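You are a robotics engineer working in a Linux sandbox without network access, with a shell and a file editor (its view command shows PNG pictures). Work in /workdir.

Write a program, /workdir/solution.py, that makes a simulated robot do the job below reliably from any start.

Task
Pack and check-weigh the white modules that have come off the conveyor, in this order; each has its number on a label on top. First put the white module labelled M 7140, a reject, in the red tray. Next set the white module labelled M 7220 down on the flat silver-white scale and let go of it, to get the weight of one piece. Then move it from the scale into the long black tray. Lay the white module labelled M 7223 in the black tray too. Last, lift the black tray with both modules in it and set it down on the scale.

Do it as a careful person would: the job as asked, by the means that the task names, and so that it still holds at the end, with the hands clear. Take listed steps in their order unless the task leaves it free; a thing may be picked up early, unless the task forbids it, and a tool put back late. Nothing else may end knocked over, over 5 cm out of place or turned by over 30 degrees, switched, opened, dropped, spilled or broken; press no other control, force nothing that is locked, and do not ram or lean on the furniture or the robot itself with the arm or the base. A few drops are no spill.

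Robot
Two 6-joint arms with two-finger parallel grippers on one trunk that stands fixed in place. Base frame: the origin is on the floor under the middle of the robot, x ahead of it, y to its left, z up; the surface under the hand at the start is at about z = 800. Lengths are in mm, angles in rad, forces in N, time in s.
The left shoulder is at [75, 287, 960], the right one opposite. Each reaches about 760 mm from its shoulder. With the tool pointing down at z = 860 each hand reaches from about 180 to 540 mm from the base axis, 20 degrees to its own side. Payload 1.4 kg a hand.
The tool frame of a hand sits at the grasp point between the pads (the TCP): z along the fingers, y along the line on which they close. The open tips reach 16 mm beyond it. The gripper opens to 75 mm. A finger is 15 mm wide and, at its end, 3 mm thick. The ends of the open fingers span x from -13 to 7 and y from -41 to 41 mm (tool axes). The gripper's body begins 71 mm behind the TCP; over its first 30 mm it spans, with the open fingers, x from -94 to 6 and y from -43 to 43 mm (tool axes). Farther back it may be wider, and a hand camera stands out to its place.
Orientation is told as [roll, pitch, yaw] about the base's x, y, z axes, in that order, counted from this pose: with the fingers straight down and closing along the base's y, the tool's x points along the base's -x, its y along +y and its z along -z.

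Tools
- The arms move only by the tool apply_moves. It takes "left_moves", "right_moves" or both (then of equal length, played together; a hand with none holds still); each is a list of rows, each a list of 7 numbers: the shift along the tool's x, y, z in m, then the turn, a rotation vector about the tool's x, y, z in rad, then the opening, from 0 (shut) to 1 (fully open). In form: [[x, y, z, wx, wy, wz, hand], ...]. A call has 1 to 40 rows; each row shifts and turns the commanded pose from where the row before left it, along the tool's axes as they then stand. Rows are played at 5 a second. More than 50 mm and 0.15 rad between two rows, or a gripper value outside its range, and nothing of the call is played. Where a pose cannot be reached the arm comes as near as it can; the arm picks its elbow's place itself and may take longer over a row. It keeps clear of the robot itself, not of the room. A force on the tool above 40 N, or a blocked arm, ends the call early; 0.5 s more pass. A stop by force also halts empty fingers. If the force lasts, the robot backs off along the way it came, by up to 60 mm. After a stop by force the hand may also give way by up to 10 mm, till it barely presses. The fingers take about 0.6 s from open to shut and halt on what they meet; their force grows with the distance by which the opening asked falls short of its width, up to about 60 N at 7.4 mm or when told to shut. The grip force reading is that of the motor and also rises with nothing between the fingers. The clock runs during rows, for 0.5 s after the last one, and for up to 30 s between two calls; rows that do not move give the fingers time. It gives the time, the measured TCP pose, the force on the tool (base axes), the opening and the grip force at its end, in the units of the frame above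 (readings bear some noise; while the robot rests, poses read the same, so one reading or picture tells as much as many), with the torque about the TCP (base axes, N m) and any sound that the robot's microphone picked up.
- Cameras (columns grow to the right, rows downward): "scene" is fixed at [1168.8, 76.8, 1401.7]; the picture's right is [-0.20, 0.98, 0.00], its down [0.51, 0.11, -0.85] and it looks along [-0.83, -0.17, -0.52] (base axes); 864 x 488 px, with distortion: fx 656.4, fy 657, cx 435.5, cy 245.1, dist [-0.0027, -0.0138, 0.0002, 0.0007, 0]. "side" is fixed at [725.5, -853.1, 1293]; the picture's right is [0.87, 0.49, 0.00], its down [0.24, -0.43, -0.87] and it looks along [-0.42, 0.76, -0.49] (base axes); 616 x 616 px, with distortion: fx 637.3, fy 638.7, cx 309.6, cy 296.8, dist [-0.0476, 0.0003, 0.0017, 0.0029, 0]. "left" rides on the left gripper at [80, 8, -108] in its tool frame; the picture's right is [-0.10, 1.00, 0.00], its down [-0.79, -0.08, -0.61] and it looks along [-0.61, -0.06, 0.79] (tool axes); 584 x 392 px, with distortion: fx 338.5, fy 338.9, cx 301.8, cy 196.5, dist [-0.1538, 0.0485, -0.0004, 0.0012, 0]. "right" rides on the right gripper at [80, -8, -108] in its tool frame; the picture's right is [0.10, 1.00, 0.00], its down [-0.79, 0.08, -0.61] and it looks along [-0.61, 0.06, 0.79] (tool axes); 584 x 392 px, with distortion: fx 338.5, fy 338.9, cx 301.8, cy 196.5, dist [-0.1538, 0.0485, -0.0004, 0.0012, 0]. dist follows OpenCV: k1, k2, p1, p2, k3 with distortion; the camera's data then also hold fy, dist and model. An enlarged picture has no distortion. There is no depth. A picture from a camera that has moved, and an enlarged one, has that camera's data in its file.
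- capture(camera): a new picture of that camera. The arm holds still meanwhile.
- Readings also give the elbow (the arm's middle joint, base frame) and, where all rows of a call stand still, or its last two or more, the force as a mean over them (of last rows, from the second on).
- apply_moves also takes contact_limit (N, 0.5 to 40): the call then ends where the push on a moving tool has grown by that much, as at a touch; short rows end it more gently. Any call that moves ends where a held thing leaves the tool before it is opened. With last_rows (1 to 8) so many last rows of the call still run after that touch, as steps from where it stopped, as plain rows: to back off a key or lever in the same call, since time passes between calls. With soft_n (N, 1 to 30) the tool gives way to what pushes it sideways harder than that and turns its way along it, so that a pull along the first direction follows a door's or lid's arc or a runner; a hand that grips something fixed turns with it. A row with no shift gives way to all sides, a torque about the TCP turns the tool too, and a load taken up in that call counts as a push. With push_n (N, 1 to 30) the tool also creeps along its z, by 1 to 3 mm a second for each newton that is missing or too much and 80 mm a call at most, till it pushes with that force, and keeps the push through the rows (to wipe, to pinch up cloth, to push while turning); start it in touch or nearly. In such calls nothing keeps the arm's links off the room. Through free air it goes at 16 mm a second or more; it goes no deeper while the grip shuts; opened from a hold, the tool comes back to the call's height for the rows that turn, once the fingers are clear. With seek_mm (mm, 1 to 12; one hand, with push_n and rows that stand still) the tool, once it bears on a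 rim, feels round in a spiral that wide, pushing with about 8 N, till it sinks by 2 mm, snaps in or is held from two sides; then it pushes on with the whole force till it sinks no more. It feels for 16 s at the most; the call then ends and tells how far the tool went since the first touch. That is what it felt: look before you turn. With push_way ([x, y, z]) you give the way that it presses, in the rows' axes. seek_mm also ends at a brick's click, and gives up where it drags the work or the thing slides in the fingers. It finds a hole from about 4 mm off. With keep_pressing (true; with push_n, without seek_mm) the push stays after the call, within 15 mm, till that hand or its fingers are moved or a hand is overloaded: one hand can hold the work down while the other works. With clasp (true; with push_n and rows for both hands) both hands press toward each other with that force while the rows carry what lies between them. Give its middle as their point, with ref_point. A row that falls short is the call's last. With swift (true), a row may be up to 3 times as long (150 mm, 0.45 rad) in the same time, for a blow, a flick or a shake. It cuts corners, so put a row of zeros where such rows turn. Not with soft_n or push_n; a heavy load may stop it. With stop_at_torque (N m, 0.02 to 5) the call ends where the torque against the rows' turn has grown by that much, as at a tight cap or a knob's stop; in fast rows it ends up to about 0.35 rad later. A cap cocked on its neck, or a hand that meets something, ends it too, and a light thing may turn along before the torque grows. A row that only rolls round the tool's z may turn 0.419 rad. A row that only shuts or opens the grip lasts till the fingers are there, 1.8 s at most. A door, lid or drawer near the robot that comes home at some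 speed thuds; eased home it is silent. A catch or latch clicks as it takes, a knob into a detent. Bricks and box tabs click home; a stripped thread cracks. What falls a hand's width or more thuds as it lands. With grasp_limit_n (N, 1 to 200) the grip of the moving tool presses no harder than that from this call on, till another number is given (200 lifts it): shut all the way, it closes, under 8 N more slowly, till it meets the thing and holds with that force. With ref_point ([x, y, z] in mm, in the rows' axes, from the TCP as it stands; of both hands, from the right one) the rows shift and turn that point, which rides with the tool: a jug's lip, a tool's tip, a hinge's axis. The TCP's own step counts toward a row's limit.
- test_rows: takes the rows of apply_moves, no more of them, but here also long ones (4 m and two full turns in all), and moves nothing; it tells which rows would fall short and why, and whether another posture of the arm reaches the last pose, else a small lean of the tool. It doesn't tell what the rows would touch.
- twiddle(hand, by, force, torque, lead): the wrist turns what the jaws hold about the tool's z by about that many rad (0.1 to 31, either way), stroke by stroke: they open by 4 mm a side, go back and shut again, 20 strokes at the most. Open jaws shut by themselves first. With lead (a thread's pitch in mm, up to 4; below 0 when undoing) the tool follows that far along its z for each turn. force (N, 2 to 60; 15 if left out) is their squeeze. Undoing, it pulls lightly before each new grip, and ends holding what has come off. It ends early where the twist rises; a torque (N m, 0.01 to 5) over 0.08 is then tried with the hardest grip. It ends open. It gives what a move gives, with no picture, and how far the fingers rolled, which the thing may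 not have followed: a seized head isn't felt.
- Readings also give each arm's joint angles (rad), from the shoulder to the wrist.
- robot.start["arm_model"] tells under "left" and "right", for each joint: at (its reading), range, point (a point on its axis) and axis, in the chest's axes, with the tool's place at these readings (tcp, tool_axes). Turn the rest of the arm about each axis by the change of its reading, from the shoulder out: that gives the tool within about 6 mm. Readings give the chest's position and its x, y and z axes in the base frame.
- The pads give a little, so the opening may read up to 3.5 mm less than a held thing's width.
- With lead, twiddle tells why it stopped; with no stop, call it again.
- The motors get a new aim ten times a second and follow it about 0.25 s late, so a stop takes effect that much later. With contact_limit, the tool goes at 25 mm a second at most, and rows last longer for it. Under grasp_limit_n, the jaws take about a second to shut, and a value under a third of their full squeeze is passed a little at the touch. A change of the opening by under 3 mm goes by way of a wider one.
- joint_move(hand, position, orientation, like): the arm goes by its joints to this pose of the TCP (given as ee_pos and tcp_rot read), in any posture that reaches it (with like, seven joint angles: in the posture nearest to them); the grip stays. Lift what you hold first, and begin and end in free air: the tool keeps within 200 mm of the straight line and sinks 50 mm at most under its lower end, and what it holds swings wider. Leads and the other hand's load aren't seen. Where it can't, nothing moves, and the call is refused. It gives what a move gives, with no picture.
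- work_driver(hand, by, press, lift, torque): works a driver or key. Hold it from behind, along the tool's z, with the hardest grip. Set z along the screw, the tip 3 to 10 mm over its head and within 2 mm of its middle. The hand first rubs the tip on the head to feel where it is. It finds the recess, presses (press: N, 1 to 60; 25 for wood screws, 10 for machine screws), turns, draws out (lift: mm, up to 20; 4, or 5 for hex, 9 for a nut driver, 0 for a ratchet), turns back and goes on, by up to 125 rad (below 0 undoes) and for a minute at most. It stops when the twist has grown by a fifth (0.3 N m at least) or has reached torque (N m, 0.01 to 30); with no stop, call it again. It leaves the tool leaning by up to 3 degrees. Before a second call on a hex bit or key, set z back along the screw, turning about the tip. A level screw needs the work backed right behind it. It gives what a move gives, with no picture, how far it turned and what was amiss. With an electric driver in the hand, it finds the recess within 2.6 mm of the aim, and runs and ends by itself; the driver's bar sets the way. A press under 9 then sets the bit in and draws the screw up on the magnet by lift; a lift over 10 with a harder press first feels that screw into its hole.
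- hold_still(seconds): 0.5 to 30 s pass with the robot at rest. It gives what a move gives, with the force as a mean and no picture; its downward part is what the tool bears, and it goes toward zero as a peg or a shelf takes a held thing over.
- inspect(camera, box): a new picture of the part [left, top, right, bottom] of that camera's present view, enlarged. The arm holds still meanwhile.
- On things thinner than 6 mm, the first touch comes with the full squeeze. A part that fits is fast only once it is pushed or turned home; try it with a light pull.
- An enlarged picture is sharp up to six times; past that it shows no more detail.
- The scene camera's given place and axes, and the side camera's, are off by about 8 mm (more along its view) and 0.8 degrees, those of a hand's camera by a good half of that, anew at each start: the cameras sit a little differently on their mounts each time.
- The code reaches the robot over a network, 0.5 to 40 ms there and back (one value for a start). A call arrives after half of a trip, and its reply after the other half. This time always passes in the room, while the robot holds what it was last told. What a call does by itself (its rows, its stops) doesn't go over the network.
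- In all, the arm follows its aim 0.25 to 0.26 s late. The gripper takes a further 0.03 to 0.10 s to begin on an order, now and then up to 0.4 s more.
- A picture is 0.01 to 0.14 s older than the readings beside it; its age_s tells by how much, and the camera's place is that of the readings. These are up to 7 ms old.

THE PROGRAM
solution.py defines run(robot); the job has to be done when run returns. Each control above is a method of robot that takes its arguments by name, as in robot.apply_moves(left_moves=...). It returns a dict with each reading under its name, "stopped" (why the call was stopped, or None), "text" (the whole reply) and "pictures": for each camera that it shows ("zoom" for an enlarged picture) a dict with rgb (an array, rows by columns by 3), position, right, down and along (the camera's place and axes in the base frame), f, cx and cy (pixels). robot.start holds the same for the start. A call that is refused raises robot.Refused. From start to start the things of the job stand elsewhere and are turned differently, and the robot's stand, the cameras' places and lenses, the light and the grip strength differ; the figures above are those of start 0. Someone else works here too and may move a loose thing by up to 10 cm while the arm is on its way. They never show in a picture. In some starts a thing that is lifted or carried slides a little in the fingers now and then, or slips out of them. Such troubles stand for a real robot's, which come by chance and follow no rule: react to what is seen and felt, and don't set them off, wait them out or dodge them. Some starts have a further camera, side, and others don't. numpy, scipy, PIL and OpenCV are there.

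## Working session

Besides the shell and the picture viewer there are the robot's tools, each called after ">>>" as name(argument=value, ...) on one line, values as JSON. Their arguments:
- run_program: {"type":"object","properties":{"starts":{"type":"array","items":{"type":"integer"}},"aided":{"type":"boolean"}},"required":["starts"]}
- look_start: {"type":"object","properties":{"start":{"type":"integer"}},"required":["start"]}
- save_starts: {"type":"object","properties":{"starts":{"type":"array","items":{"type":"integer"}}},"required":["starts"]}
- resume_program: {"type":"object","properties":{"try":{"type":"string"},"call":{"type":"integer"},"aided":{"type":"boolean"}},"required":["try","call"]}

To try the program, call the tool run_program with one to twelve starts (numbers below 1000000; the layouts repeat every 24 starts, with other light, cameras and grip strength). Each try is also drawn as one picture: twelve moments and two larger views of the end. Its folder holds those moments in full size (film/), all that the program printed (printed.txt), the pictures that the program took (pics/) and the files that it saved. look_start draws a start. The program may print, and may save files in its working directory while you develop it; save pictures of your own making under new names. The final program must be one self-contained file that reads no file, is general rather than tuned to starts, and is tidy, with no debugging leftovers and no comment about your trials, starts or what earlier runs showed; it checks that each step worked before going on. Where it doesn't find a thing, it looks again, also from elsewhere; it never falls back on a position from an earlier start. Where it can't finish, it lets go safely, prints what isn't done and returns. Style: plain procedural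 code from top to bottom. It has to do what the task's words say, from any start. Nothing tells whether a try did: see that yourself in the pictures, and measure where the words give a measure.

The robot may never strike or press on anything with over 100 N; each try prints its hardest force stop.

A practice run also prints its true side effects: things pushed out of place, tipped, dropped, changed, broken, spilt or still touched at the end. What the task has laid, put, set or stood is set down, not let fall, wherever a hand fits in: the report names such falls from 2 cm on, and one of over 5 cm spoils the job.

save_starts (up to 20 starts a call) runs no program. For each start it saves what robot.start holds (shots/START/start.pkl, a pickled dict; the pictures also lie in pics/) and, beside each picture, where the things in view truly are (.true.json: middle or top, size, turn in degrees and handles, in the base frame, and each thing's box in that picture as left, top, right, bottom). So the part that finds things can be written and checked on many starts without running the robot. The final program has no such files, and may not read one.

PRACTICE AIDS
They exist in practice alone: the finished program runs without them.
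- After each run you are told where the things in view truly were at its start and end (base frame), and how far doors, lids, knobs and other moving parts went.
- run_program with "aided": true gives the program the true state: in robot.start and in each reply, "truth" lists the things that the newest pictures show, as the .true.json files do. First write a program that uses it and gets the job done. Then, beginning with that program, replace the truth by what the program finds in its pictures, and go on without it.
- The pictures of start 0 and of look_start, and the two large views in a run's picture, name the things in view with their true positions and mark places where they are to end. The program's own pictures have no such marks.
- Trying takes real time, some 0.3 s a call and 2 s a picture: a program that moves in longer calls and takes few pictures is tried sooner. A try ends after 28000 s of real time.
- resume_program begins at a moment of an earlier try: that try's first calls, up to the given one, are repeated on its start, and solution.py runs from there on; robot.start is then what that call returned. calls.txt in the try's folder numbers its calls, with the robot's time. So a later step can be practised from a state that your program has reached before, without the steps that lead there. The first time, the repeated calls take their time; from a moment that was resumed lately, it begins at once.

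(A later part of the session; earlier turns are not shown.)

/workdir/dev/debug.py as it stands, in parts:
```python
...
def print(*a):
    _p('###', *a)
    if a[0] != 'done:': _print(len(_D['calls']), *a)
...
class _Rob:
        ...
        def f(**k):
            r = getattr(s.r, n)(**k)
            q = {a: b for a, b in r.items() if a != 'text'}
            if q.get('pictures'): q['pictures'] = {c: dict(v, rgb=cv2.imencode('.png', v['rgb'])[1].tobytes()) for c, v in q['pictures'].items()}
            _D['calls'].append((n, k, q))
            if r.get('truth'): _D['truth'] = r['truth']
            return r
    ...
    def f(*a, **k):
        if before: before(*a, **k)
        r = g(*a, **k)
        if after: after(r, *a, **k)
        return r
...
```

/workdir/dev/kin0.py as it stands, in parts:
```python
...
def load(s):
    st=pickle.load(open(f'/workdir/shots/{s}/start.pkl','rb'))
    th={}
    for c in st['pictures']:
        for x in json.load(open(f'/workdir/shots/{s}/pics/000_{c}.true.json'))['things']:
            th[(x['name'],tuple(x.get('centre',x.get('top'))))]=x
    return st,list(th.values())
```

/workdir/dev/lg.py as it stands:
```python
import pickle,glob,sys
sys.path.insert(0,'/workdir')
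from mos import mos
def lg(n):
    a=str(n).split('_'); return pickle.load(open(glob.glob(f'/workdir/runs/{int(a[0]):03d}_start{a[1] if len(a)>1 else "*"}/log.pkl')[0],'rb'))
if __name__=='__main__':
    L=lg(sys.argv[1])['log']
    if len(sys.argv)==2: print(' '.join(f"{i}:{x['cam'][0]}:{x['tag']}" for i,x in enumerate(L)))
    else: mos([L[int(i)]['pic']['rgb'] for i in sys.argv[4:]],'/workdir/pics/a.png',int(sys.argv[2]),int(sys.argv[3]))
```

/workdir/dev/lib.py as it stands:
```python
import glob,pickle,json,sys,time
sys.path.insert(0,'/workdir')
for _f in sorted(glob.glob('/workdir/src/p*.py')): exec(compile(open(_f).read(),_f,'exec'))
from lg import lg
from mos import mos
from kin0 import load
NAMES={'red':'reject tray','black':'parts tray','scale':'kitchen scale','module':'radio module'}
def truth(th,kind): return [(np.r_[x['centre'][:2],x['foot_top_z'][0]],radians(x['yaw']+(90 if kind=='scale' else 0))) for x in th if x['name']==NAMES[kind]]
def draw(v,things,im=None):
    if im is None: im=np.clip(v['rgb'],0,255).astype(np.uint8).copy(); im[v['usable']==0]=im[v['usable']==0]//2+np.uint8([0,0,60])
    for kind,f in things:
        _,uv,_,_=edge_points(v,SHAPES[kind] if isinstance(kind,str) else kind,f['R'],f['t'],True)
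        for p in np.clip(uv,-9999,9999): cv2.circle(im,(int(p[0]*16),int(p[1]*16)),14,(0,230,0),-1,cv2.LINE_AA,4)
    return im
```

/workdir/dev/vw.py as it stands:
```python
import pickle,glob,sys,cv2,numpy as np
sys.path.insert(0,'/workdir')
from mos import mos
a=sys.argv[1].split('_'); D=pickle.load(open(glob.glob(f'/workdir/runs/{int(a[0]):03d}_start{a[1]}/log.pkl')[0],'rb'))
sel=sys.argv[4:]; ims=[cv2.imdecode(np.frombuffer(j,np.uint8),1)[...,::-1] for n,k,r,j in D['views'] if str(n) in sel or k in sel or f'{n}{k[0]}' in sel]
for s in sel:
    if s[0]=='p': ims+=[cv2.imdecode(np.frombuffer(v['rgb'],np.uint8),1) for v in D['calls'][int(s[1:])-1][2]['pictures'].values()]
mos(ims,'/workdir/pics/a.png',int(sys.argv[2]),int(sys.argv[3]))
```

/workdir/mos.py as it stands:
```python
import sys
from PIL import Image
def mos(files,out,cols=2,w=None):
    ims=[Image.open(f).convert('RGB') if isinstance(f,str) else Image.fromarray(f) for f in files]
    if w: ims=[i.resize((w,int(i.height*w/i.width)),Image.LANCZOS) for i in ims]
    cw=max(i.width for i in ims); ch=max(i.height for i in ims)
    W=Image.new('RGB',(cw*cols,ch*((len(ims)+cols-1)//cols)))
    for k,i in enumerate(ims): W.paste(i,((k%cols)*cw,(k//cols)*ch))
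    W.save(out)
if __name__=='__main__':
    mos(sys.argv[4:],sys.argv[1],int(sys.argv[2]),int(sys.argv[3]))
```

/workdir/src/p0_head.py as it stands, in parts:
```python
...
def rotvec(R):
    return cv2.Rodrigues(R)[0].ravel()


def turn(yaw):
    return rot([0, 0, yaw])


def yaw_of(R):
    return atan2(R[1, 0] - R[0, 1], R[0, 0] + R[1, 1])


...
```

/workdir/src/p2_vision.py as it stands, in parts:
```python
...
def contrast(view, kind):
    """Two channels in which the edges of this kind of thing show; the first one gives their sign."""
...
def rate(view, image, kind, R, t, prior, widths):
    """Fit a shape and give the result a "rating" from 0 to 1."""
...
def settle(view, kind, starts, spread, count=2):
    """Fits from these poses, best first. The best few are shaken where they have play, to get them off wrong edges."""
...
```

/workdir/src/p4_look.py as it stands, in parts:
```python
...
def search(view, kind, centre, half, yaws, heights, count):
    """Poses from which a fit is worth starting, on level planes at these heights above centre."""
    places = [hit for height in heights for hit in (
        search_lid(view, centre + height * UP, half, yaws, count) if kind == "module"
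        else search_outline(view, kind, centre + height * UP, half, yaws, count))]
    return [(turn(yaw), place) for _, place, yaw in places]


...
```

>>> run_program(starts=[1,2,3,4,5,6], aided=true)

```text
start 1: the program ran to its end; ended at 302 s after 191 calls; force stops 0; side effects: none; picture: runs/008_start1/film.png
truly, at the start (base frame, mm): radio module middle [405.0, -381.0, 815.0], turned -69.0 degrees; red reject tray top [552.0, -359.0, 804.0], turned 104.0 degrees; radio module middle [431.0, 47.0, 815.0], turned -107.0 degrees; kitchen scale pan top [498.0, 218.0, 818.0], turned -90.0 degrees; black parts tray top [586.0, -67.0, 804.0], turned 91.0 degrees; radio module middle [438.0, -98.0, 815.0], turned 144.0 degrees; parts tray middle [586.0, -67.0, 811.0], turned 91.0 degrees; kitchen scale tare button middle [394.0, 163.0, 819.0], slid to -0.0 (shut 0.0, open 2.0); kitchen scale middle [480.0, 218.0, 809.0], turned -90.0 degrees; reject tray middle [552.0, -359.0, 812.0], turned 104.0 degrees; firmware button middle [685.0, -395.0, 833.0], slid to -0.0 (shut 0.0, open 4.0)
truly, at the end (base frame, mm): radio module middle [547.0, -356.0, 819.0], turned 14.0 degrees; red reject tray top [552.0, -359.0, 804.0], turned 104.0 degrees; radio module middle [503.0, 286.0, 837.0], turned 0.0 degrees; kitchen scale pan top [498.0, 218.0, 818.0], turned -90.0 degrees; black parts tray top [506.0, 211.0, 822.0], turned 90.0 degrees; radio module middle [496.0, 131.0, 837.0], turned 179.0 degrees; parts tray middle [506.0, 211.0, 829.0], turned 90.0 degrees; kitchen scale tare button middle [394.0, 163.0, 819.0], slid to -0.0 (shut 0.0, open 2.0); kitchen scale middle [480.0, 218.0, 809.0], turned -90.0 degrees; reject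 tray middle [552.0, -359.0, 812.0], turned 104.0 degrees; belt direction switch middle [678.0, 300.0, 886.0], turned to -25.0 degrees (shut -25.0, open 25.0)
truly, parts that move: kitchen scale tare button slides from 0 (shut) to 2 (open) mm: -0 at the start, -0 to -0 on the way, -0 at the end; firmware button slides from 0 (shut) to 4 (open) mm: -0 at the start, -0 to -0 on the way, -0 at the end; belt direction switch turns from -25 (shut) to 25 (open) degrees: -25 at the start, -25 to -25 on the way, -25 at the end; test button slides from 0 (shut) to 4 (open) mm: -0 at the start, -0 to -0 on the way, -0 at the end; belt stop button slides from 0 (shut) to 4 (open) mm: -0 at the start, -0 to -0 on the way, -0 at the end; belt start button slides from 0 (shut) to 4 (open) mm: -0 at the start, -0 to -0 on the way, -0 at the end; shuttle switch turns from -25 (shut) to 25 (open) degrees: -25 at the start, -25 to -25 on the way, -25 at the end; reset button slides from 0 (shut) to 4 (open) mm: -0 at the start, -0 to -0 on the way, -0 at the end
191 END t 300.2 cpu 26

start 2: the program ran to its end; ended at 262 s after 184 calls; force stops 0; side effects: none; picture: runs/008_start2/film.png
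truly, at the start (base frame, mm): radio module middle [420.0, -273.0, 815.0], turned -5.0 degrees; red reject tray top [564.0, -292.0, 804.0], turned -90.0 degrees; radio module middle [384.0, 103.0, 815.0], turned 90.0 degrees; kitchen scale pan top [498.0, 300.0, 818.0], turned -90.0 degrees; black parts tray top [603.0, -31.0, 804.0], turned 91.0 degrees; radio module middle [447.0, -32.0, 815.0], turned -102.0 degrees; parts tray middle [603.0, -31.0, 811.0], turned 91.0 degrees; kitchen scale tare button middle [394.0, 245.0, 819.0], slid to -0.0 (shut 0.0, open 2.0); kitchen scale middle [480.0, 300.0, 809.0], turned -90.0 degrees; reject tray middle [564.0, -292.0, 812.0], turned -90.0 degrees; belt direction switch middle [678.0, 350.0, 886.0], turned to -25.0 degrees (shut -25.0, open 25.0)
truly, at the end (base frame, mm): radio module middle [559.0, -294.0, 819.0], turned 0.0 degrees; red reject tray top [564.0, -292.0, 804.0], turned -90.0 degrees; radio module middle [502.0, 301.0, 833.0], turned -180.0 degrees; kitchen scale pan top [498.0, 300.0, 818.0], turned -90.0 degrees; black parts tray top [603.0, -31.0, 804.0], turned 91.0 degrees; radio module middle [447.0, -32.0, 815.0], turned -102.0 degrees; parts tray middle [603.0, -31.0, 811.0], turned 91.0 degrees; kitchen scale tare button middle [394.0, 245.0, 819.0], slid to -0.0 (shut 0.0, open 2.0); kitchen scale middle [480.0, 300.0, 809.0], turned -90.0 degrees; reject tray middle [564.0, -292.0, 812.0], turned -90.0 degrees; belt direction switch middle [678.0, 350.0, 886.0], turned to -25.0 degrees (shut -25.0, open 25.0); belt stop button middle [690.0, 410.0, 868.0], slid to -0.0 (shut 0.0, open 4.0)
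truly, parts that move: kitchen scale tare button slides from 0 (shut) to 2 (open) mm: -0 at the start, -0 to -0 on the way, -0 at the end; belt direction switch turns from -25 (shut) to 25 (open) degrees: -25 at the start, -25 to -25 on the way, -25 at the end; belt stop button slides from 0 (shut) to 4 (open) mm: -0 at the start, -0 to -0 on the way, -0 at the end; firmware button slides from 0 (shut) to 4 (open) mm: -0 at the start, -0 to -0 on the way, -0 at the end; test button slides from 0 (shut) to 4 (open) mm: -0 at the start, -0 to -0 on the way, -0 at the end; belt start button slides from 0 (shut) to 4 (open) mm: -0 at the start, -0 to -0 on the way, -0 at the end; shuttle switch turns from -25 (shut) to 25 (open) degrees: -25 at the start, -25 to -25 on the way, -25 at the end; main switch turns from 0 (shut) to 90 (open) degrees: 90 at the start, 90 to 90 on the way, 90 at the end
101 setback: the black tray was not where it had been
107 setback: the black tray was not where it had been
119 setback: the black tray was not where it had been
130 setback: the black tray keeps moving
151 setback: the black tray was not where it had been
171 setback: the black tray was not where it had been
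182 setback: the black tray was not where it had been
184 NOT done: lay M 7220 in the black tray
184 NOT done: lay M 7223 in the black tray
184 NOT done: set the black tray on the scale
184 END t 262.4 cpu 40

start 3: the program ran to its end; ended at 316 s after 240 calls; force stops 0; side effects: none; picture: runs/008_start3/film.png
truly, at the start (base frame, mm): radio module middle [441.0, -256.0, 815.0], turned -109.0 degrees; red reject tray top [608.0, -273.0, 804.0], turned -94.0 degrees; radio module middle [488.0, 122.0, 815.0], turned 16.0 degrees; kitchen scale pan top [548.0, 305.0, 818.0], turned -90.0 degrees; black parts tray top [630.0, 5.0, 804.0], turned -90.0 degrees; radio module middle [494.0, -76.0, 815.0], turned -16.0 degrees; parts tray middle [630.0, 5.0, 811.0], turned -90.0 degrees; kitchen scale tare button middle [444.0, 250.0, 819.0], slid to -0.0 (shut 0.0, open 2.0); kitchen scale middle [530.0, 305.0, 809.0], turned -90.0 degrees
truly, at the end (base frame, mm): radio module middle [604.0, -271.0, 819.0], turned 177.0 degrees; red reject tray top [608.0, -273.0, 804.0], turned -94.0 degrees; radio module middle [543.0, 366.0, 837.0], turned 0.0 degrees; kitchen scale pan top [548.0, 305.0, 818.0], turned -90.0 degrees; black parts tray top [555.0, 291.0, 822.0], turned -89.0 degrees; radio module middle [552.0, 213.0, 837.0], turned 1.0 degrees; parts tray middle [555.0, 291.0, 829.0], turned -89.0 degrees; kitchen scale tare button middle [444.0, 250.0, 819.0], slid to -0.0 (shut 0.0, open 2.0); kitchen scale middle [530.0, 305.0, 809.0], turned -90.0 degrees; reject tray middle [608.0, -273.0, 812.0], turned -94.0 degrees
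truly, parts that move: kitchen scale tare button slides from 0 (shut) to 2 (open) mm: -0 at the start, -0 to -0 on the way, -0 at the end; firmware button slides from 0 (shut) to 4 (open) mm: -0 at the start, -0 to -0 on the way, -0 at the end; test button slides from 0 (shut) to 4 (open) mm: -0 at the start, -0 to -0 on the way, -0 at the end; belt direction switch turns from -25 (shut) to 25 (open) degrees: -25 at the start, -25 to -25 on the way, -25 at the end; belt stop button slides from 0 (shut) to 4 (open) mm: -0 at the start, -0 to -0 on the way, -0 at the end; belt start button slides from 0 (shut) to 4 (open) mm: -0 at the start, -0 to -0 on the way, -0 at the end; shuttle switch turns from -25 (shut) to 25 (open) degrees: -25 at the start, -25 to -25 on the way, -25 at the end; main switch turns from 0 (shut) to 90 (open) degrees: 90 at the start, 90 to 90 on the way, 90 at the end
240 END t 312.5 cpu 37

start 4: the program ran to its end; ended at 563 s after 441 calls; force stops 0; side effects: none; picture: runs/008_start4/film.png
truly, at the start (base frame, mm): radio module middle [436.0, -144.0, 815.0], turned -114.0 degrees; red reject tray top [632.0, -96.0, 804.0], turned -91.0 degrees; radio module middle [463.0, 213.0, 815.0], turned -104.0 degrees; kitchen scale pan top [548.0, 443.0, 818.0], turned -90.0 degrees; black parts tray top [630.0, 143.0, 804.0], turned -90.0 degrees; radio module middle [480.0, 93.0, 815.0], turned 0.0 degrees; parts tray middle [630.0, 143.0, 811.0], turned -90.0 degrees; kitchen scale tare button middle [444.0, 388.0, 819.0], slid to -0.0 (shut 0.0, open 2.0); kitchen scale middle [530.0, 443.0, 809.0], turned -90.0 degrees
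truly, at the end (base frame, mm): radio module middle [626.0, -95.0, 819.0], turned 177.0 degrees; red reject tray top [631.0, -96.0, 804.0], turned -91.0 degrees; radio module middle [551.0, 521.0, 837.0], turned -179.0 degrees; kitchen scale pan top [548.0, 443.0, 818.0], turned -90.0 degrees; black parts tray top [557.0, 445.0, 822.0], turned -90.0 degrees; radio module middle [558.0, 363.0, 837.0], turned 0.0 degrees; parts tray middle [557.0, 445.0, 829.0], turned -90.0 degrees; kitchen scale tare button middle [444.0, 388.0, 819.0], slid to -0.0 (shut 0.0, open 2.0); kitchen scale middle [530.0, 443.0, 809.0], turned -90.0 degrees
truly, parts that move: kitchen scale tare button slides from 0 (shut) to 2 (open) mm: -0 at the start, -0 to -0 on the way, -0 at the end; firmware button slides from 0 (shut) to 4 (open) mm: -0 at the start, -0 to -0 on the way, -0 at the end; belt direction switch turns from -25 (shut) to 25 (open) degrees: -25 at the start, -25 to -25 on the way, -25 at the end; belt stop button slides from 0 (shut) to 4 (open) mm: -0 at the start, -0 to -0 on the way, -0 at the end; belt start button slides from 0 (shut) to 4 (open) mm: -0 at the start, -0 to -0 on the way, -0 at the end; main switch turns from 0 (shut) to 90 (open) degrees: 90 at the start, 90 to 90 on the way, 90 at the end; belt speed dial turns from 0 (shut) to 180 (open) degrees: 90 at the start, 90 to 90 on the way, 90 at the end; reset button slides from 0 (shut) to 4 (open) mm: -0 at the start, -0 to -0 on the way, -0 at the end
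23 setback: module M 7140 was not where it had been
38 setback: the red tray is not in sight
66 setback: the red tray is not in sight
115 setback: module M 7140 does not lie flat in its place
192 setback: cannot find module M 7140
441 END t 562.8 cpu 73

start 5: the program ran to its end; ended at 409 s after 263 calls; force stops 0; side effects: none; picture: runs/008_start5/film.png
truly, at the start (base frame, mm): radio module middle [440.0, -209.0, 815.0], turned -80.0 degrees; red reject tray top [527.0, -367.0, 804.0], turned 16.0 degrees; radio module middle [432.0, 112.0, 815.0], turned 109.0 degrees; kitchen scale pan top [525.0, 280.0, 818.0], turned -90.0 degrees; black parts tray top [643.0, -25.0, 804.0], turned -69.0 degrees; radio module middle [435.0, -18.0, 815.0], turned -100.0 degrees; parts tray middle [643.0, -25.0, 811.0], turned -69.0 degrees; kitchen scale tare button middle [421.0, 225.0, 819.0], slid to -0.0 (shut 0.0, open 2.0); kitchen scale middle [507.0, 280.0, 809.0], turned -90.0 degrees; reject tray middle [527.0, -367.0, 812.0], turned 16.0 degrees; belt direction switch middle [728.0, 250.0, 886.0], turned to -25.0 degrees (shut -25.0, open 25.0)
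truly, at the end (base frame, mm): radio module middle [527.0, -369.0, 819.0], turned -165.0 degrees; red reject tray top [527.0, -367.0, 804.0], turned 16.0 degrees; radio module middle [615.0, 43.0, 819.0], turned -158.0 degrees; kitchen scale pan top [525.0, 280.0, 818.0], turned -90.0 degrees; black parts tray top [643.0, -25.0, 804.0], turned -69.0 degrees; radio module middle [435.0, -18.0, 815.0], turned -101.0 degrees; parts tray middle [643.0, -25.0, 811.0], turned -69.0 degrees; kitchen scale tare button middle [421.0, 225.0, 819.0], slid to -0.0 (shut 0.0, open 2.0); reject tray middle [527.0, -367.0, 812.0], turned 16.0 degrees; kitchen scale middle [507.0, 280.0, 809.0], turned -90.0 degrees
truly, parts that move: kitchen scale tare button slides from 0 (shut) to 2 (open) mm: -0 at the start, -0 to -0 on the way, -0 at the end; belt direction switch turns from -25 (shut) to 25 (open) degrees: -25 at the start, -25 to -25 on the way, -25 at the end; firmware button slides from 0 (shut) to 4 (open) mm: -0 at the start, -0 to -0 on the way, -0 at the end; belt stop button slides from 0 (shut) to 4 (open) mm: -0 at the start, -0 to -0 on the way, -0 at the end; belt start button slides from 0 (shut) to 4 (open) mm: -0 at the start, -0 to -0 on the way, -0 at the end; main switch turns from 0 (shut) to 90 (open) degrees: 90 at the start, 90 to 90 on the way, 90 at the end; shuttle switch turns from -25 (shut) to 25 (open) degrees: -25 at the start, -25 to -25 on the way, -25 at the end; reset button slides from 0 (shut) to 4 (open) mm: -0 at the start, -0 to -0 on the way, -0 at the end
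117 setback: module M 7223 was not where it had been
128 setback: module M 7223 was not where it had been
143 setback: module M 7223 was not where it had been
174 setback: module M 7223 was not where it had been
202 setback: module M 7223 was not where it had been
226 setback: module M 7223 was not where it had been
262 setback: module M 7223 was not where it had been
263 NOT done: lay M 7223 in the black tray
263 NOT done: set the black tray on the scale
263 END t 409.2 cpu 64

start 6: the program ran to its end; ended at 387 s after 261 calls; force stops 0; side effects: none; picture: runs/008_start6/film.png
truly, at the start (base frame, mm): radio module middle [440.0, -246.0, 815.0], turned 89.0 degrees; red reject tray top [501.0, -398.0, 804.0], turned -1.0 degrees; radio module middle [422.0, 23.0, 815.0], turned 12.0 degrees; kitchen scale pan top [498.0, 215.0, 818.0], turned -90.0 degrees; black parts tray top [580.0, -85.0, 804.0], turned -90.0 degrees; radio module middle [435.0, -92.0, 815.0], turned -105.0 degrees; parts tray middle [580.0, -85.0, 811.0], turned -90.0 degrees; kitchen scale tare button middle [394.0, 160.0, 819.0], slid to -0.0 (shut 0.0, open 2.0); reject tray middle [501.0, -398.0, 812.0], turned -1.0 degrees; kitchen scale middle [480.0, 215.0, 809.0], turned -90.0 degrees; firmware button middle [685.0, -395.0, 833.0], slid to -0.0 (shut 0.0, open 4.0)
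truly, at the end (base frame, mm): radio module middle [500.0, -400.0, 819.0], turned -1.0 degrees; red reject tray top [501.0, -398.0, 804.0], turned -1.0 degrees; radio module middle [506.0, 311.0, 837.0], turned 0.0 degrees; kitchen scale pan top [498.0, 215.0, 818.0], turned -90.0 degrees; black parts tray top [509.0, 214.0, 822.0], turned -90.0 degrees; radio module middle [501.0, 135.0, 837.0], turned 179.0 degrees; parts tray middle [509.0, 214.0, 829.0], turned -90.0 degrees; reject tray middle [501.0, -398.0, 812.0], turned -1.0 degrees; kitchen scale tare button middle [394.0, 160.0, 819.0], slid to -0.0 (shut 0.0, open 2.0); kitchen scale middle [480.0, 215.0, 809.0], turned -90.0 degrees; belt direction switch middle [678.0, 300.0, 886.0], turned to -25.0 degrees (shut -25.0, open 25.0)
truly, parts that move: kitchen scale tare button slides from 0 (shut) to 2 (open) mm: -0 at the start, -0 to -0 on the way, -0 at the end; firmware button slides from 0 (shut) to 4 (open) mm: -0 at the start, -0 to -0 on the way, -0 at the end; belt direction switch turns from -25 (shut) to 25 (open) degrees: -25 at the start, -25 to -25 on the way, -25 at the end; test button slides from 0 (shut) to 4 (open) mm: -0 at the start, -0 to -0 on the way, -0 at the end; lid a lever turns from -25 (shut) to 25 (open) degrees: 25 at the start, 25 to 25 on the way, 25 at the end; belt stop button slides from 0 (shut) to 4 (open) mm: -0 at the start, -0 to -0 on the way, -0 at the end; belt start button slides from 0 (shut) to 4 (open) mm: -0 at the start, -0 to -0 on the way, -0 at the end; shuttle switch turns from -25 (shut) to 25 (open) degrees: -25 at the start, -25 to -25 on the way, -25 at the end
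171 setback: stopped in row 11 (left hand): the held thing left the tool; the commanded pose is now the measured one
261 END t 387.4 cpu 40
```

```bash
cd /workdir && awk -F'[][ ]' '$2>=88' runs/008_start2/trace.txt | cut -c1-130 | head -60; python3 dev/vw.py 8_2 3 560 black
```

```text
[91 t=115] touch -14.3 xy [0, 0] F [-1.4, 0.8, 2.6]
[91 t=115]    -> 7220 [511, 298, 818] 179 err [9, -3, 0]
[94 t=120] module 7220 r0.56 s0.56 v1.00 tilt [1.8, -2.4]
[94 t=120]    -> 7220 [520, 300, 825] 179 err [18, -1, 7]
[94 t=120] place scale r0.37 s0.70 v0.36 tilt [0.9, -8.2] shift [1, 3, -1]
[94 t=120]    -> scale [497, 302, 807] -1 err [17, 2, 7]
[95 t=122] ### done: weigh M 7220
[98 t=126] place black NONE shift None
[101 t=132]    -> black [614, -17, 800] 91 err [11, 14, 0]
[101 t=132] spot scene ['black']
[101 t=132] ### setback: the black tray was not where it had been
[104 t=139] place black NONE shift None
[107 t=145]    -> black [601, -50, 800] 91 err [-2, -19, 0]
[107 t=145] spot side ['black']
[107 t=145] ### setback: the black tray was not where it had been
[110 t=152] place black NONE shift None
[119 t=158]    -> black [656, -66, 800] 92 err [53, -35, 0]
[119 t=158] spot left ['black']
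[119 t=158] ### setback: the black tray was not where it had been
[123 t=166] place black r0.36 s0.38 v0.80 tilt [-0.4, 0.1] shift [-85, 11, -13]
[123 t=166]    -> black [571, -55, 787] 101 err [-32, -24, -13]
[126 t=169] place black r0.38 s0.39 v0.95 tilt [0.0, 0.1] shift [136, -3, -15]
[126 t=169]    -> black [707, -57, 773] 110 err [104, -26, -27]
[128 t=172] place black r0.34 s0.34 v1.00 tilt [0.4, -1.2] shift [-57, 16, -12]
[128 t=172]    -> black [647, -43, 757] 103 err [44, -12, -43]
[130 t=174] place black r0.41 s0.41 v0.94 tilt [-0.5, 1.9] shift [125, -5, -13]
[130 t=174]    -> black [778, -46, 757] 109 err [175, -15, -43]
[130 t=174] ### setback: the black tray keeps moving
[134 t=186] place black r0.53 s0.64 v0.52 tilt [-0.5, 1.6] shift [-135, 70, 2]
[134 t=186]    -> black [648, 26, 761] 95 err [45, 57, -39]
[141 t=201] place black NONE shift None
[150 t=213]    -> black [597, -18, 800] 94 err [-6, 13, 0]
[151 t=213] spot right ['black']
[151 t=213] ### setback: the black tray was not where it had been
[156 t=225] place black NONE shift None
[163 t=233] spot left []
[171 t=241]    -> black [580, -28, 800] 94 err [-23, 3, 0]
[171 t=241] spot right ['black']
[171 t=241] ### setback: the black tray was not where it had been
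[176 t=250] place black NONE shift None
[181 t=258]    -> black [580, -26, 800] 93 err [-23, 5, 0]
[182 t=258]    -> black [580, -25, 800] 93 err [-23, 6, 0]
[182 t=258] spot right ['black']
[182 t=258] ### setback: the black tray was not where it had been
[184 t=262] ### NOT done: lay M 7220 in the black tray
[184 t=262] ### NOT done: lay M 7223 in the black tray
[184 t=262] ### NOT done: set the black tray on the scale
```

View /workdir/pics/a.png

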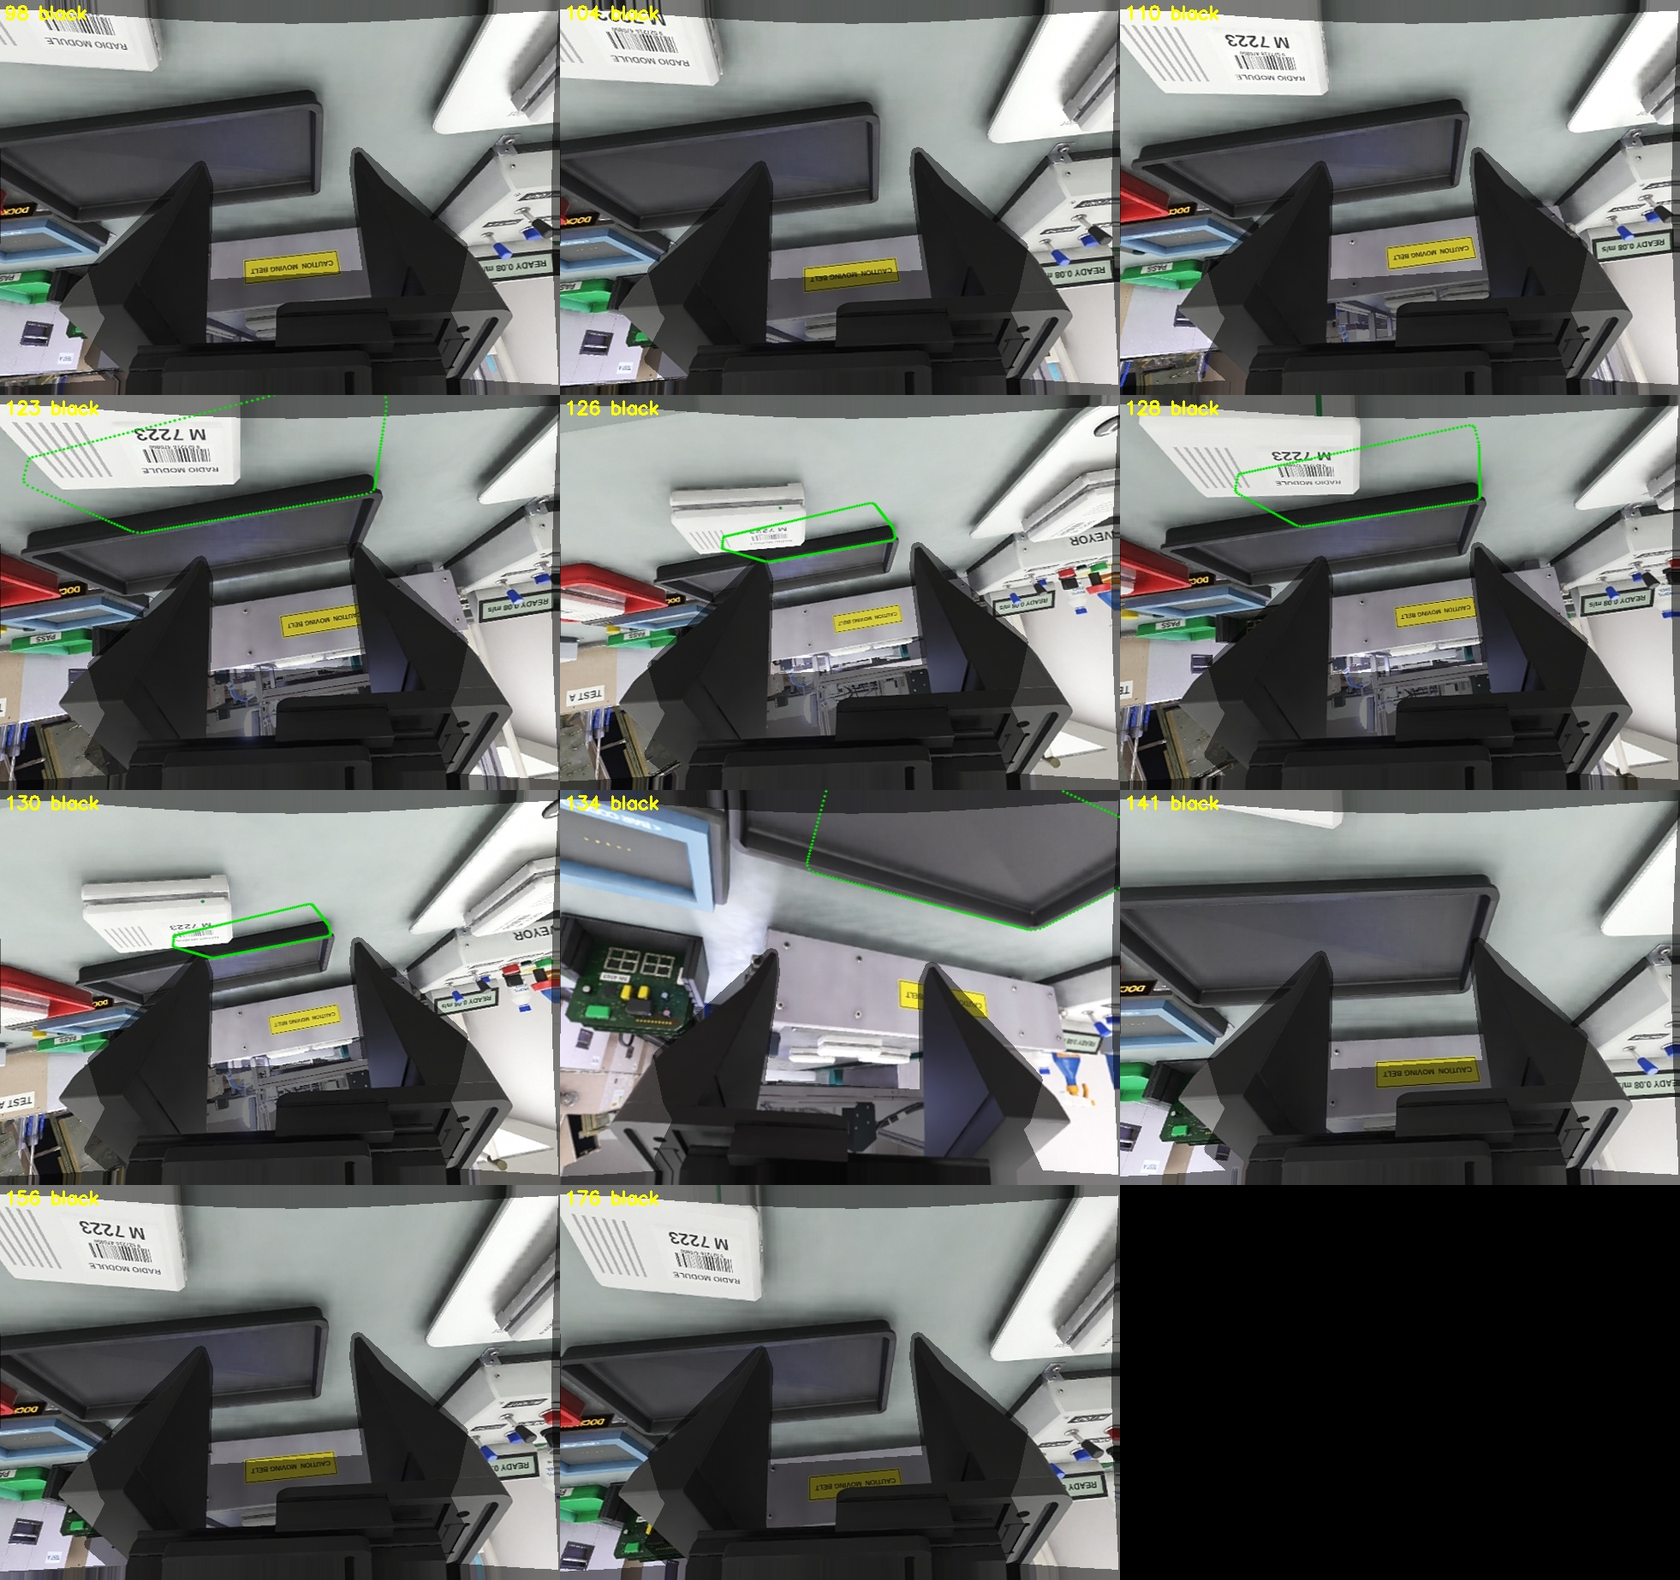

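```bash
cd /workdir && awk -F'[][ ]' '$2<92' runs/008_start2/trace.txt | cut -c1-120; cat > dev/cs.py <<'E'
from lib import *
def loadrun(r):
    a=r.split('_'); return pickle.load(open(glob.glob(f'/workdir/runs/{int(a[0]):03d}_start{a[1]}/log.pkl')[0],'rb'))
def dec(v): return dict(v,rgb=cv2.imdecode(v['rgb'],1).astype(np.float32),usable=cv2.imdecode(v['usable'],0).astype(np.float32))
def tilt(R): return np.degrees(rotvec(R@turn(-yaw_of(R))))[:2].round(1)
def case(r,n,kind=None):
    D=loadrun(r) if isinstance(r,str) else r
    for c in D['cases']:
        if c[0]==n and (kind is None or c[1]==kind): return dec(c[2]),c[3]
def q(f): return f"r{f['rating']:.2f} s{f['score']:.2f} v{f['seen']:.2f} t {f['t'].round()} yaw {np.degrees(yaw_of(f['R'])):.0f} tilt {tilt(f['R'])}" if f else 'NONE'
E
cd dev; cat > g9.py <<'E'
from cs import *
v,a=case('8_2',98); kind,(t,R),spread,reach,res=a
yaws = yaw_of(R) + np.radians(np.arange(-32, 33, 4))
st=[(R,t)]+search(v,kind,t,(reach,reach),yaws,(-12,0,12),3)
print(t)
for S,p in st: print(p.round(),round(np.degrees(yaw_of(S))),q(rate(v,contrast(v,kind),kind,S,p,(S,p,spread),(16,9,5,2.5))))
F=settle(v,kind,st,spread)
mos([draw(v,[(kind,dict(R=R,t=t))]),draw(v,[(kind,F[0])])],'../pics/a.png',2,660)
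E
python3 g9.py
```

```text
[4 t=6]    -> black [614, -17, 800] 91 err [11, 14, 0]
[5 t=6]    -> 7223 [463, -19, 800] -102 err [16, 13, 0]
[6 t=6]    -> 7220 [401, 113, 800] 91 err [17, 10, 0]
[9 t=6]    -> red [577, -273, 800] 90 err [13, 19, 0]
[11 t=6] spot scene ['7220', '7223', 'black', 'red']
[13 t=6]    -> 7140 [422, -293, 800] -4 err [2, -20, 0]
[14 t=6] spot side ['7140']
[21 t=21]    -> scale [516, 279, 800] -1 err [36, -21, 0]
[21 t=21] spot left ['scale']
[21 t=21] ### done: find the modules, the trays and the scale
[27 t=33] place red r0.60 s0.61 v0.92 tilt [0.5, -0.7] shift [-18, -16, 7]
[27 t=33]    -> red [558, -291, 806] 93 err [-6, 1, 6]
[27 t=33] PICK 7140 right lean 10 [0, 0, 22]
[29 t=35] module 7140 r0.76 s0.78 v0.92 tilt [-0.9, 1.7]
[29 t=35]    -> 7140 [421, -274, 797] -2 err [1, -1, -3]
[31 t=37] module 7140 r0.74 s0.74 v1.00 tilt [-0.4, -0.1]
[31 t=37]    -> 7140 [421, -272, 797] -2 err [1, 1, -3]
[33 t=38] module 7140 r0.77 s0.77 v1.00 tilt [-0.2, -0.2]
[33 t=38]    -> 7140 [421, -272, 798] -2 err [1, 1, -2]
[35 t=41] hold 7140 61.2 tool in thing [1.0, 0.1, 24.9]
[38 t=45] seat [0.7, -0.3, 24.8] lean 10.5 w 61.2 z 873.0
[41 t=48] seat [1.0, -0.3, 24.9] lean 10.1 w 61.2 z 881.0
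[41 t=48] place red r0.55 s0.73 v0.37 tilt [0.0, -0.0] shift [2, -2, -2]
[41 t=48]    -> red [559, -293, 804] 93 err [-5, -1, 4]
[43 t=50] seat [1.1, -0.3, 24.8] lean 10.0 w 61.2 z 874.6
[43 t=50] place red r0.56 s0.74 v0.39 tilt [-0.0, 0.0] shift [0, -2, 0]
[43 t=50]    -> red [560, -295, 804] 93 err [-4, -3, 4]
[51 t=58] touch -4.7 xy [0, 0] F [0.3, 0.2, 0.7]
[51 t=58]    -> 7140 [560, -295, 804] 2 err [1, -1, 0]
[54 t=63] module 7140 r0.78 s0.78 v1.00 tilt [-1.1, 1.5]
[54 t=63]    -> 7140 [557, -296, 803] 3 err [-2, -2, -1]
[54 t=63] place red r0.30 s0.33 v0.71 tilt [-0.0, 0.0] shift [8, 4, 0]
[54 t=63]    -> red [568, -291, 799] 92 err [4, 1, -1]
[54 t=63] ### done: put M 7140 in the red tray
[58 t=71] place scale r0.76 s0.79 v0.86 tilt [0.7, -8.2] shift [-14, 18, 15]
[58 t=71]    -> scale [502, 297, 815] -1 err [22, -3, 15]
[58 t=71] PICK 7220 left lean 0 [0, 0, 22]
[60 t=78] module 7220 r0.81 s0.81 v1.00 tilt [-4.0, -7.2]
[60 t=78]    -> 7220 [393, 73, 801] 88 err [9, -30, 1]
[62 t=80] module 7220 r0.83 s0.83 v1.00 tilt [-4.8, -7.2]
[62 t=80]    -> 7220 [390, 68, 808] 89 err [6, -35, 8]
[64 t=81] module 7220 r0.83 s0.83 v1.00 tilt [-5.0, -7.1]
[64 t=81]    -> 7220 [386, 69, 807] 89 err [2, -34, 7]
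[66 t=82] module 7220 r0.82 s0.82 v1.00 tilt [-4.9, -7.3]
[66 t=82]    -> 7220 [385, 69, 807] 89 err [1, -34, 7]
[68 t=86] hold 7220 61.5 tool in thing [0.2, 1.6, 21.8]
[71 t=89] seat [-3.3, -0.2, 21.8] lean 0.4 w 61.5 z 877.5
[74 t=98] seat [-3.3, -0.2, 22.0] lean 0.3 w 61.5 z 895.4
[74 t=98] place scale r0.33 s0.58 v0.32 tilt [0.7, -8.2] shift [-13, 1, -5]
[74 t=98]    -> scale [489, 299, 810] -2 err [9, -1, 10]
[76 t=100] seat [-3.3, -0.2, 22.0] lean 0.3 w 61.5 z 890.2
[76 t=100] place scale NONE shift None
[78 t=102] seat [-3.4, -0.2, 21.8] lean 0.3 w 61.5 z 885.0
[78 t=102] place scale r0.42 s0.74 v0.31 tilt [0.7, -8.2] shift [6, 2, -3]
[78 t=102]    -> scale [495, 300, 808] -1 err [15, 0, 8]
[81 t=105] seat [-3.3, -0.2, 22.0] lean 0.2 w 61.5 z 890.2
[81 t=105] place scale r0.33 s0.63 v0.24 tilt [0.7, -8.2] shift [0, -2, -3]
[81 t=105]    -> scale [496, 299, 805] -2 err [16, -1, 5]
[91 t=115] touch -14.3 xy [0, 0] F [-1.4, 0.8, 2.6]
[91 t=115]    -> 7220 [511, 298, 818] 179 err [9, -3, 0]
[613.99802481 -17.28164141 800.        ]
[614. -17. 800.] 91 r0.05 s0.05 v0.95 t [623. -25. 796.] yaw 89 tilt [0.4 1.1]
[659. -53. 788.] 95 r0.01 s0.41 v0.93 t [656. -53. 790.] yaw 92 tilt [-1.8  0.2]
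[524. -65. 788.] 95 r0.15 s0.59 v0.45 t [522. -67. 789.] yaw 94 tilt [-0.2 -0.1]
[527. -98. 788.] 95 r0.16 s0.61 v0.43 t [526. -96. 789.] yaw 94 tilt [-0.1 -0.1]
[647. -56. 800.] 95 r0.04 s0.58 v0.91 t [636. -56. 813.] yaw 91 tilt [-2.6 -4. ]
[509. -62. 800.] 95 r0.16 s0.64 v0.42 t [507. -67. 802.] yaw 94 tilt [-0.4 -0.2]
[512. -89. 800.] 95 r0.16 s0.64 v0.42 t [510. -81. 800.] yaw 95 tilt [ 0. -0.]
[632. -56. 812.] 95 r0.03 s0.62 v0.87 t [623. -57. 821.] yaw 91 tilt [-2.6 -1.5]
[494. -62. 812.] 95 r0.17 s0.66 v0.40 t [493. -68. 813.] yaw 94 tilt [-0.2 -0.1]
[497. -86. 812.] 95 r0.17 s0.64 v0.40 t [496. -79. 812.] yaw 95 tilt [0.2 0. ]
```

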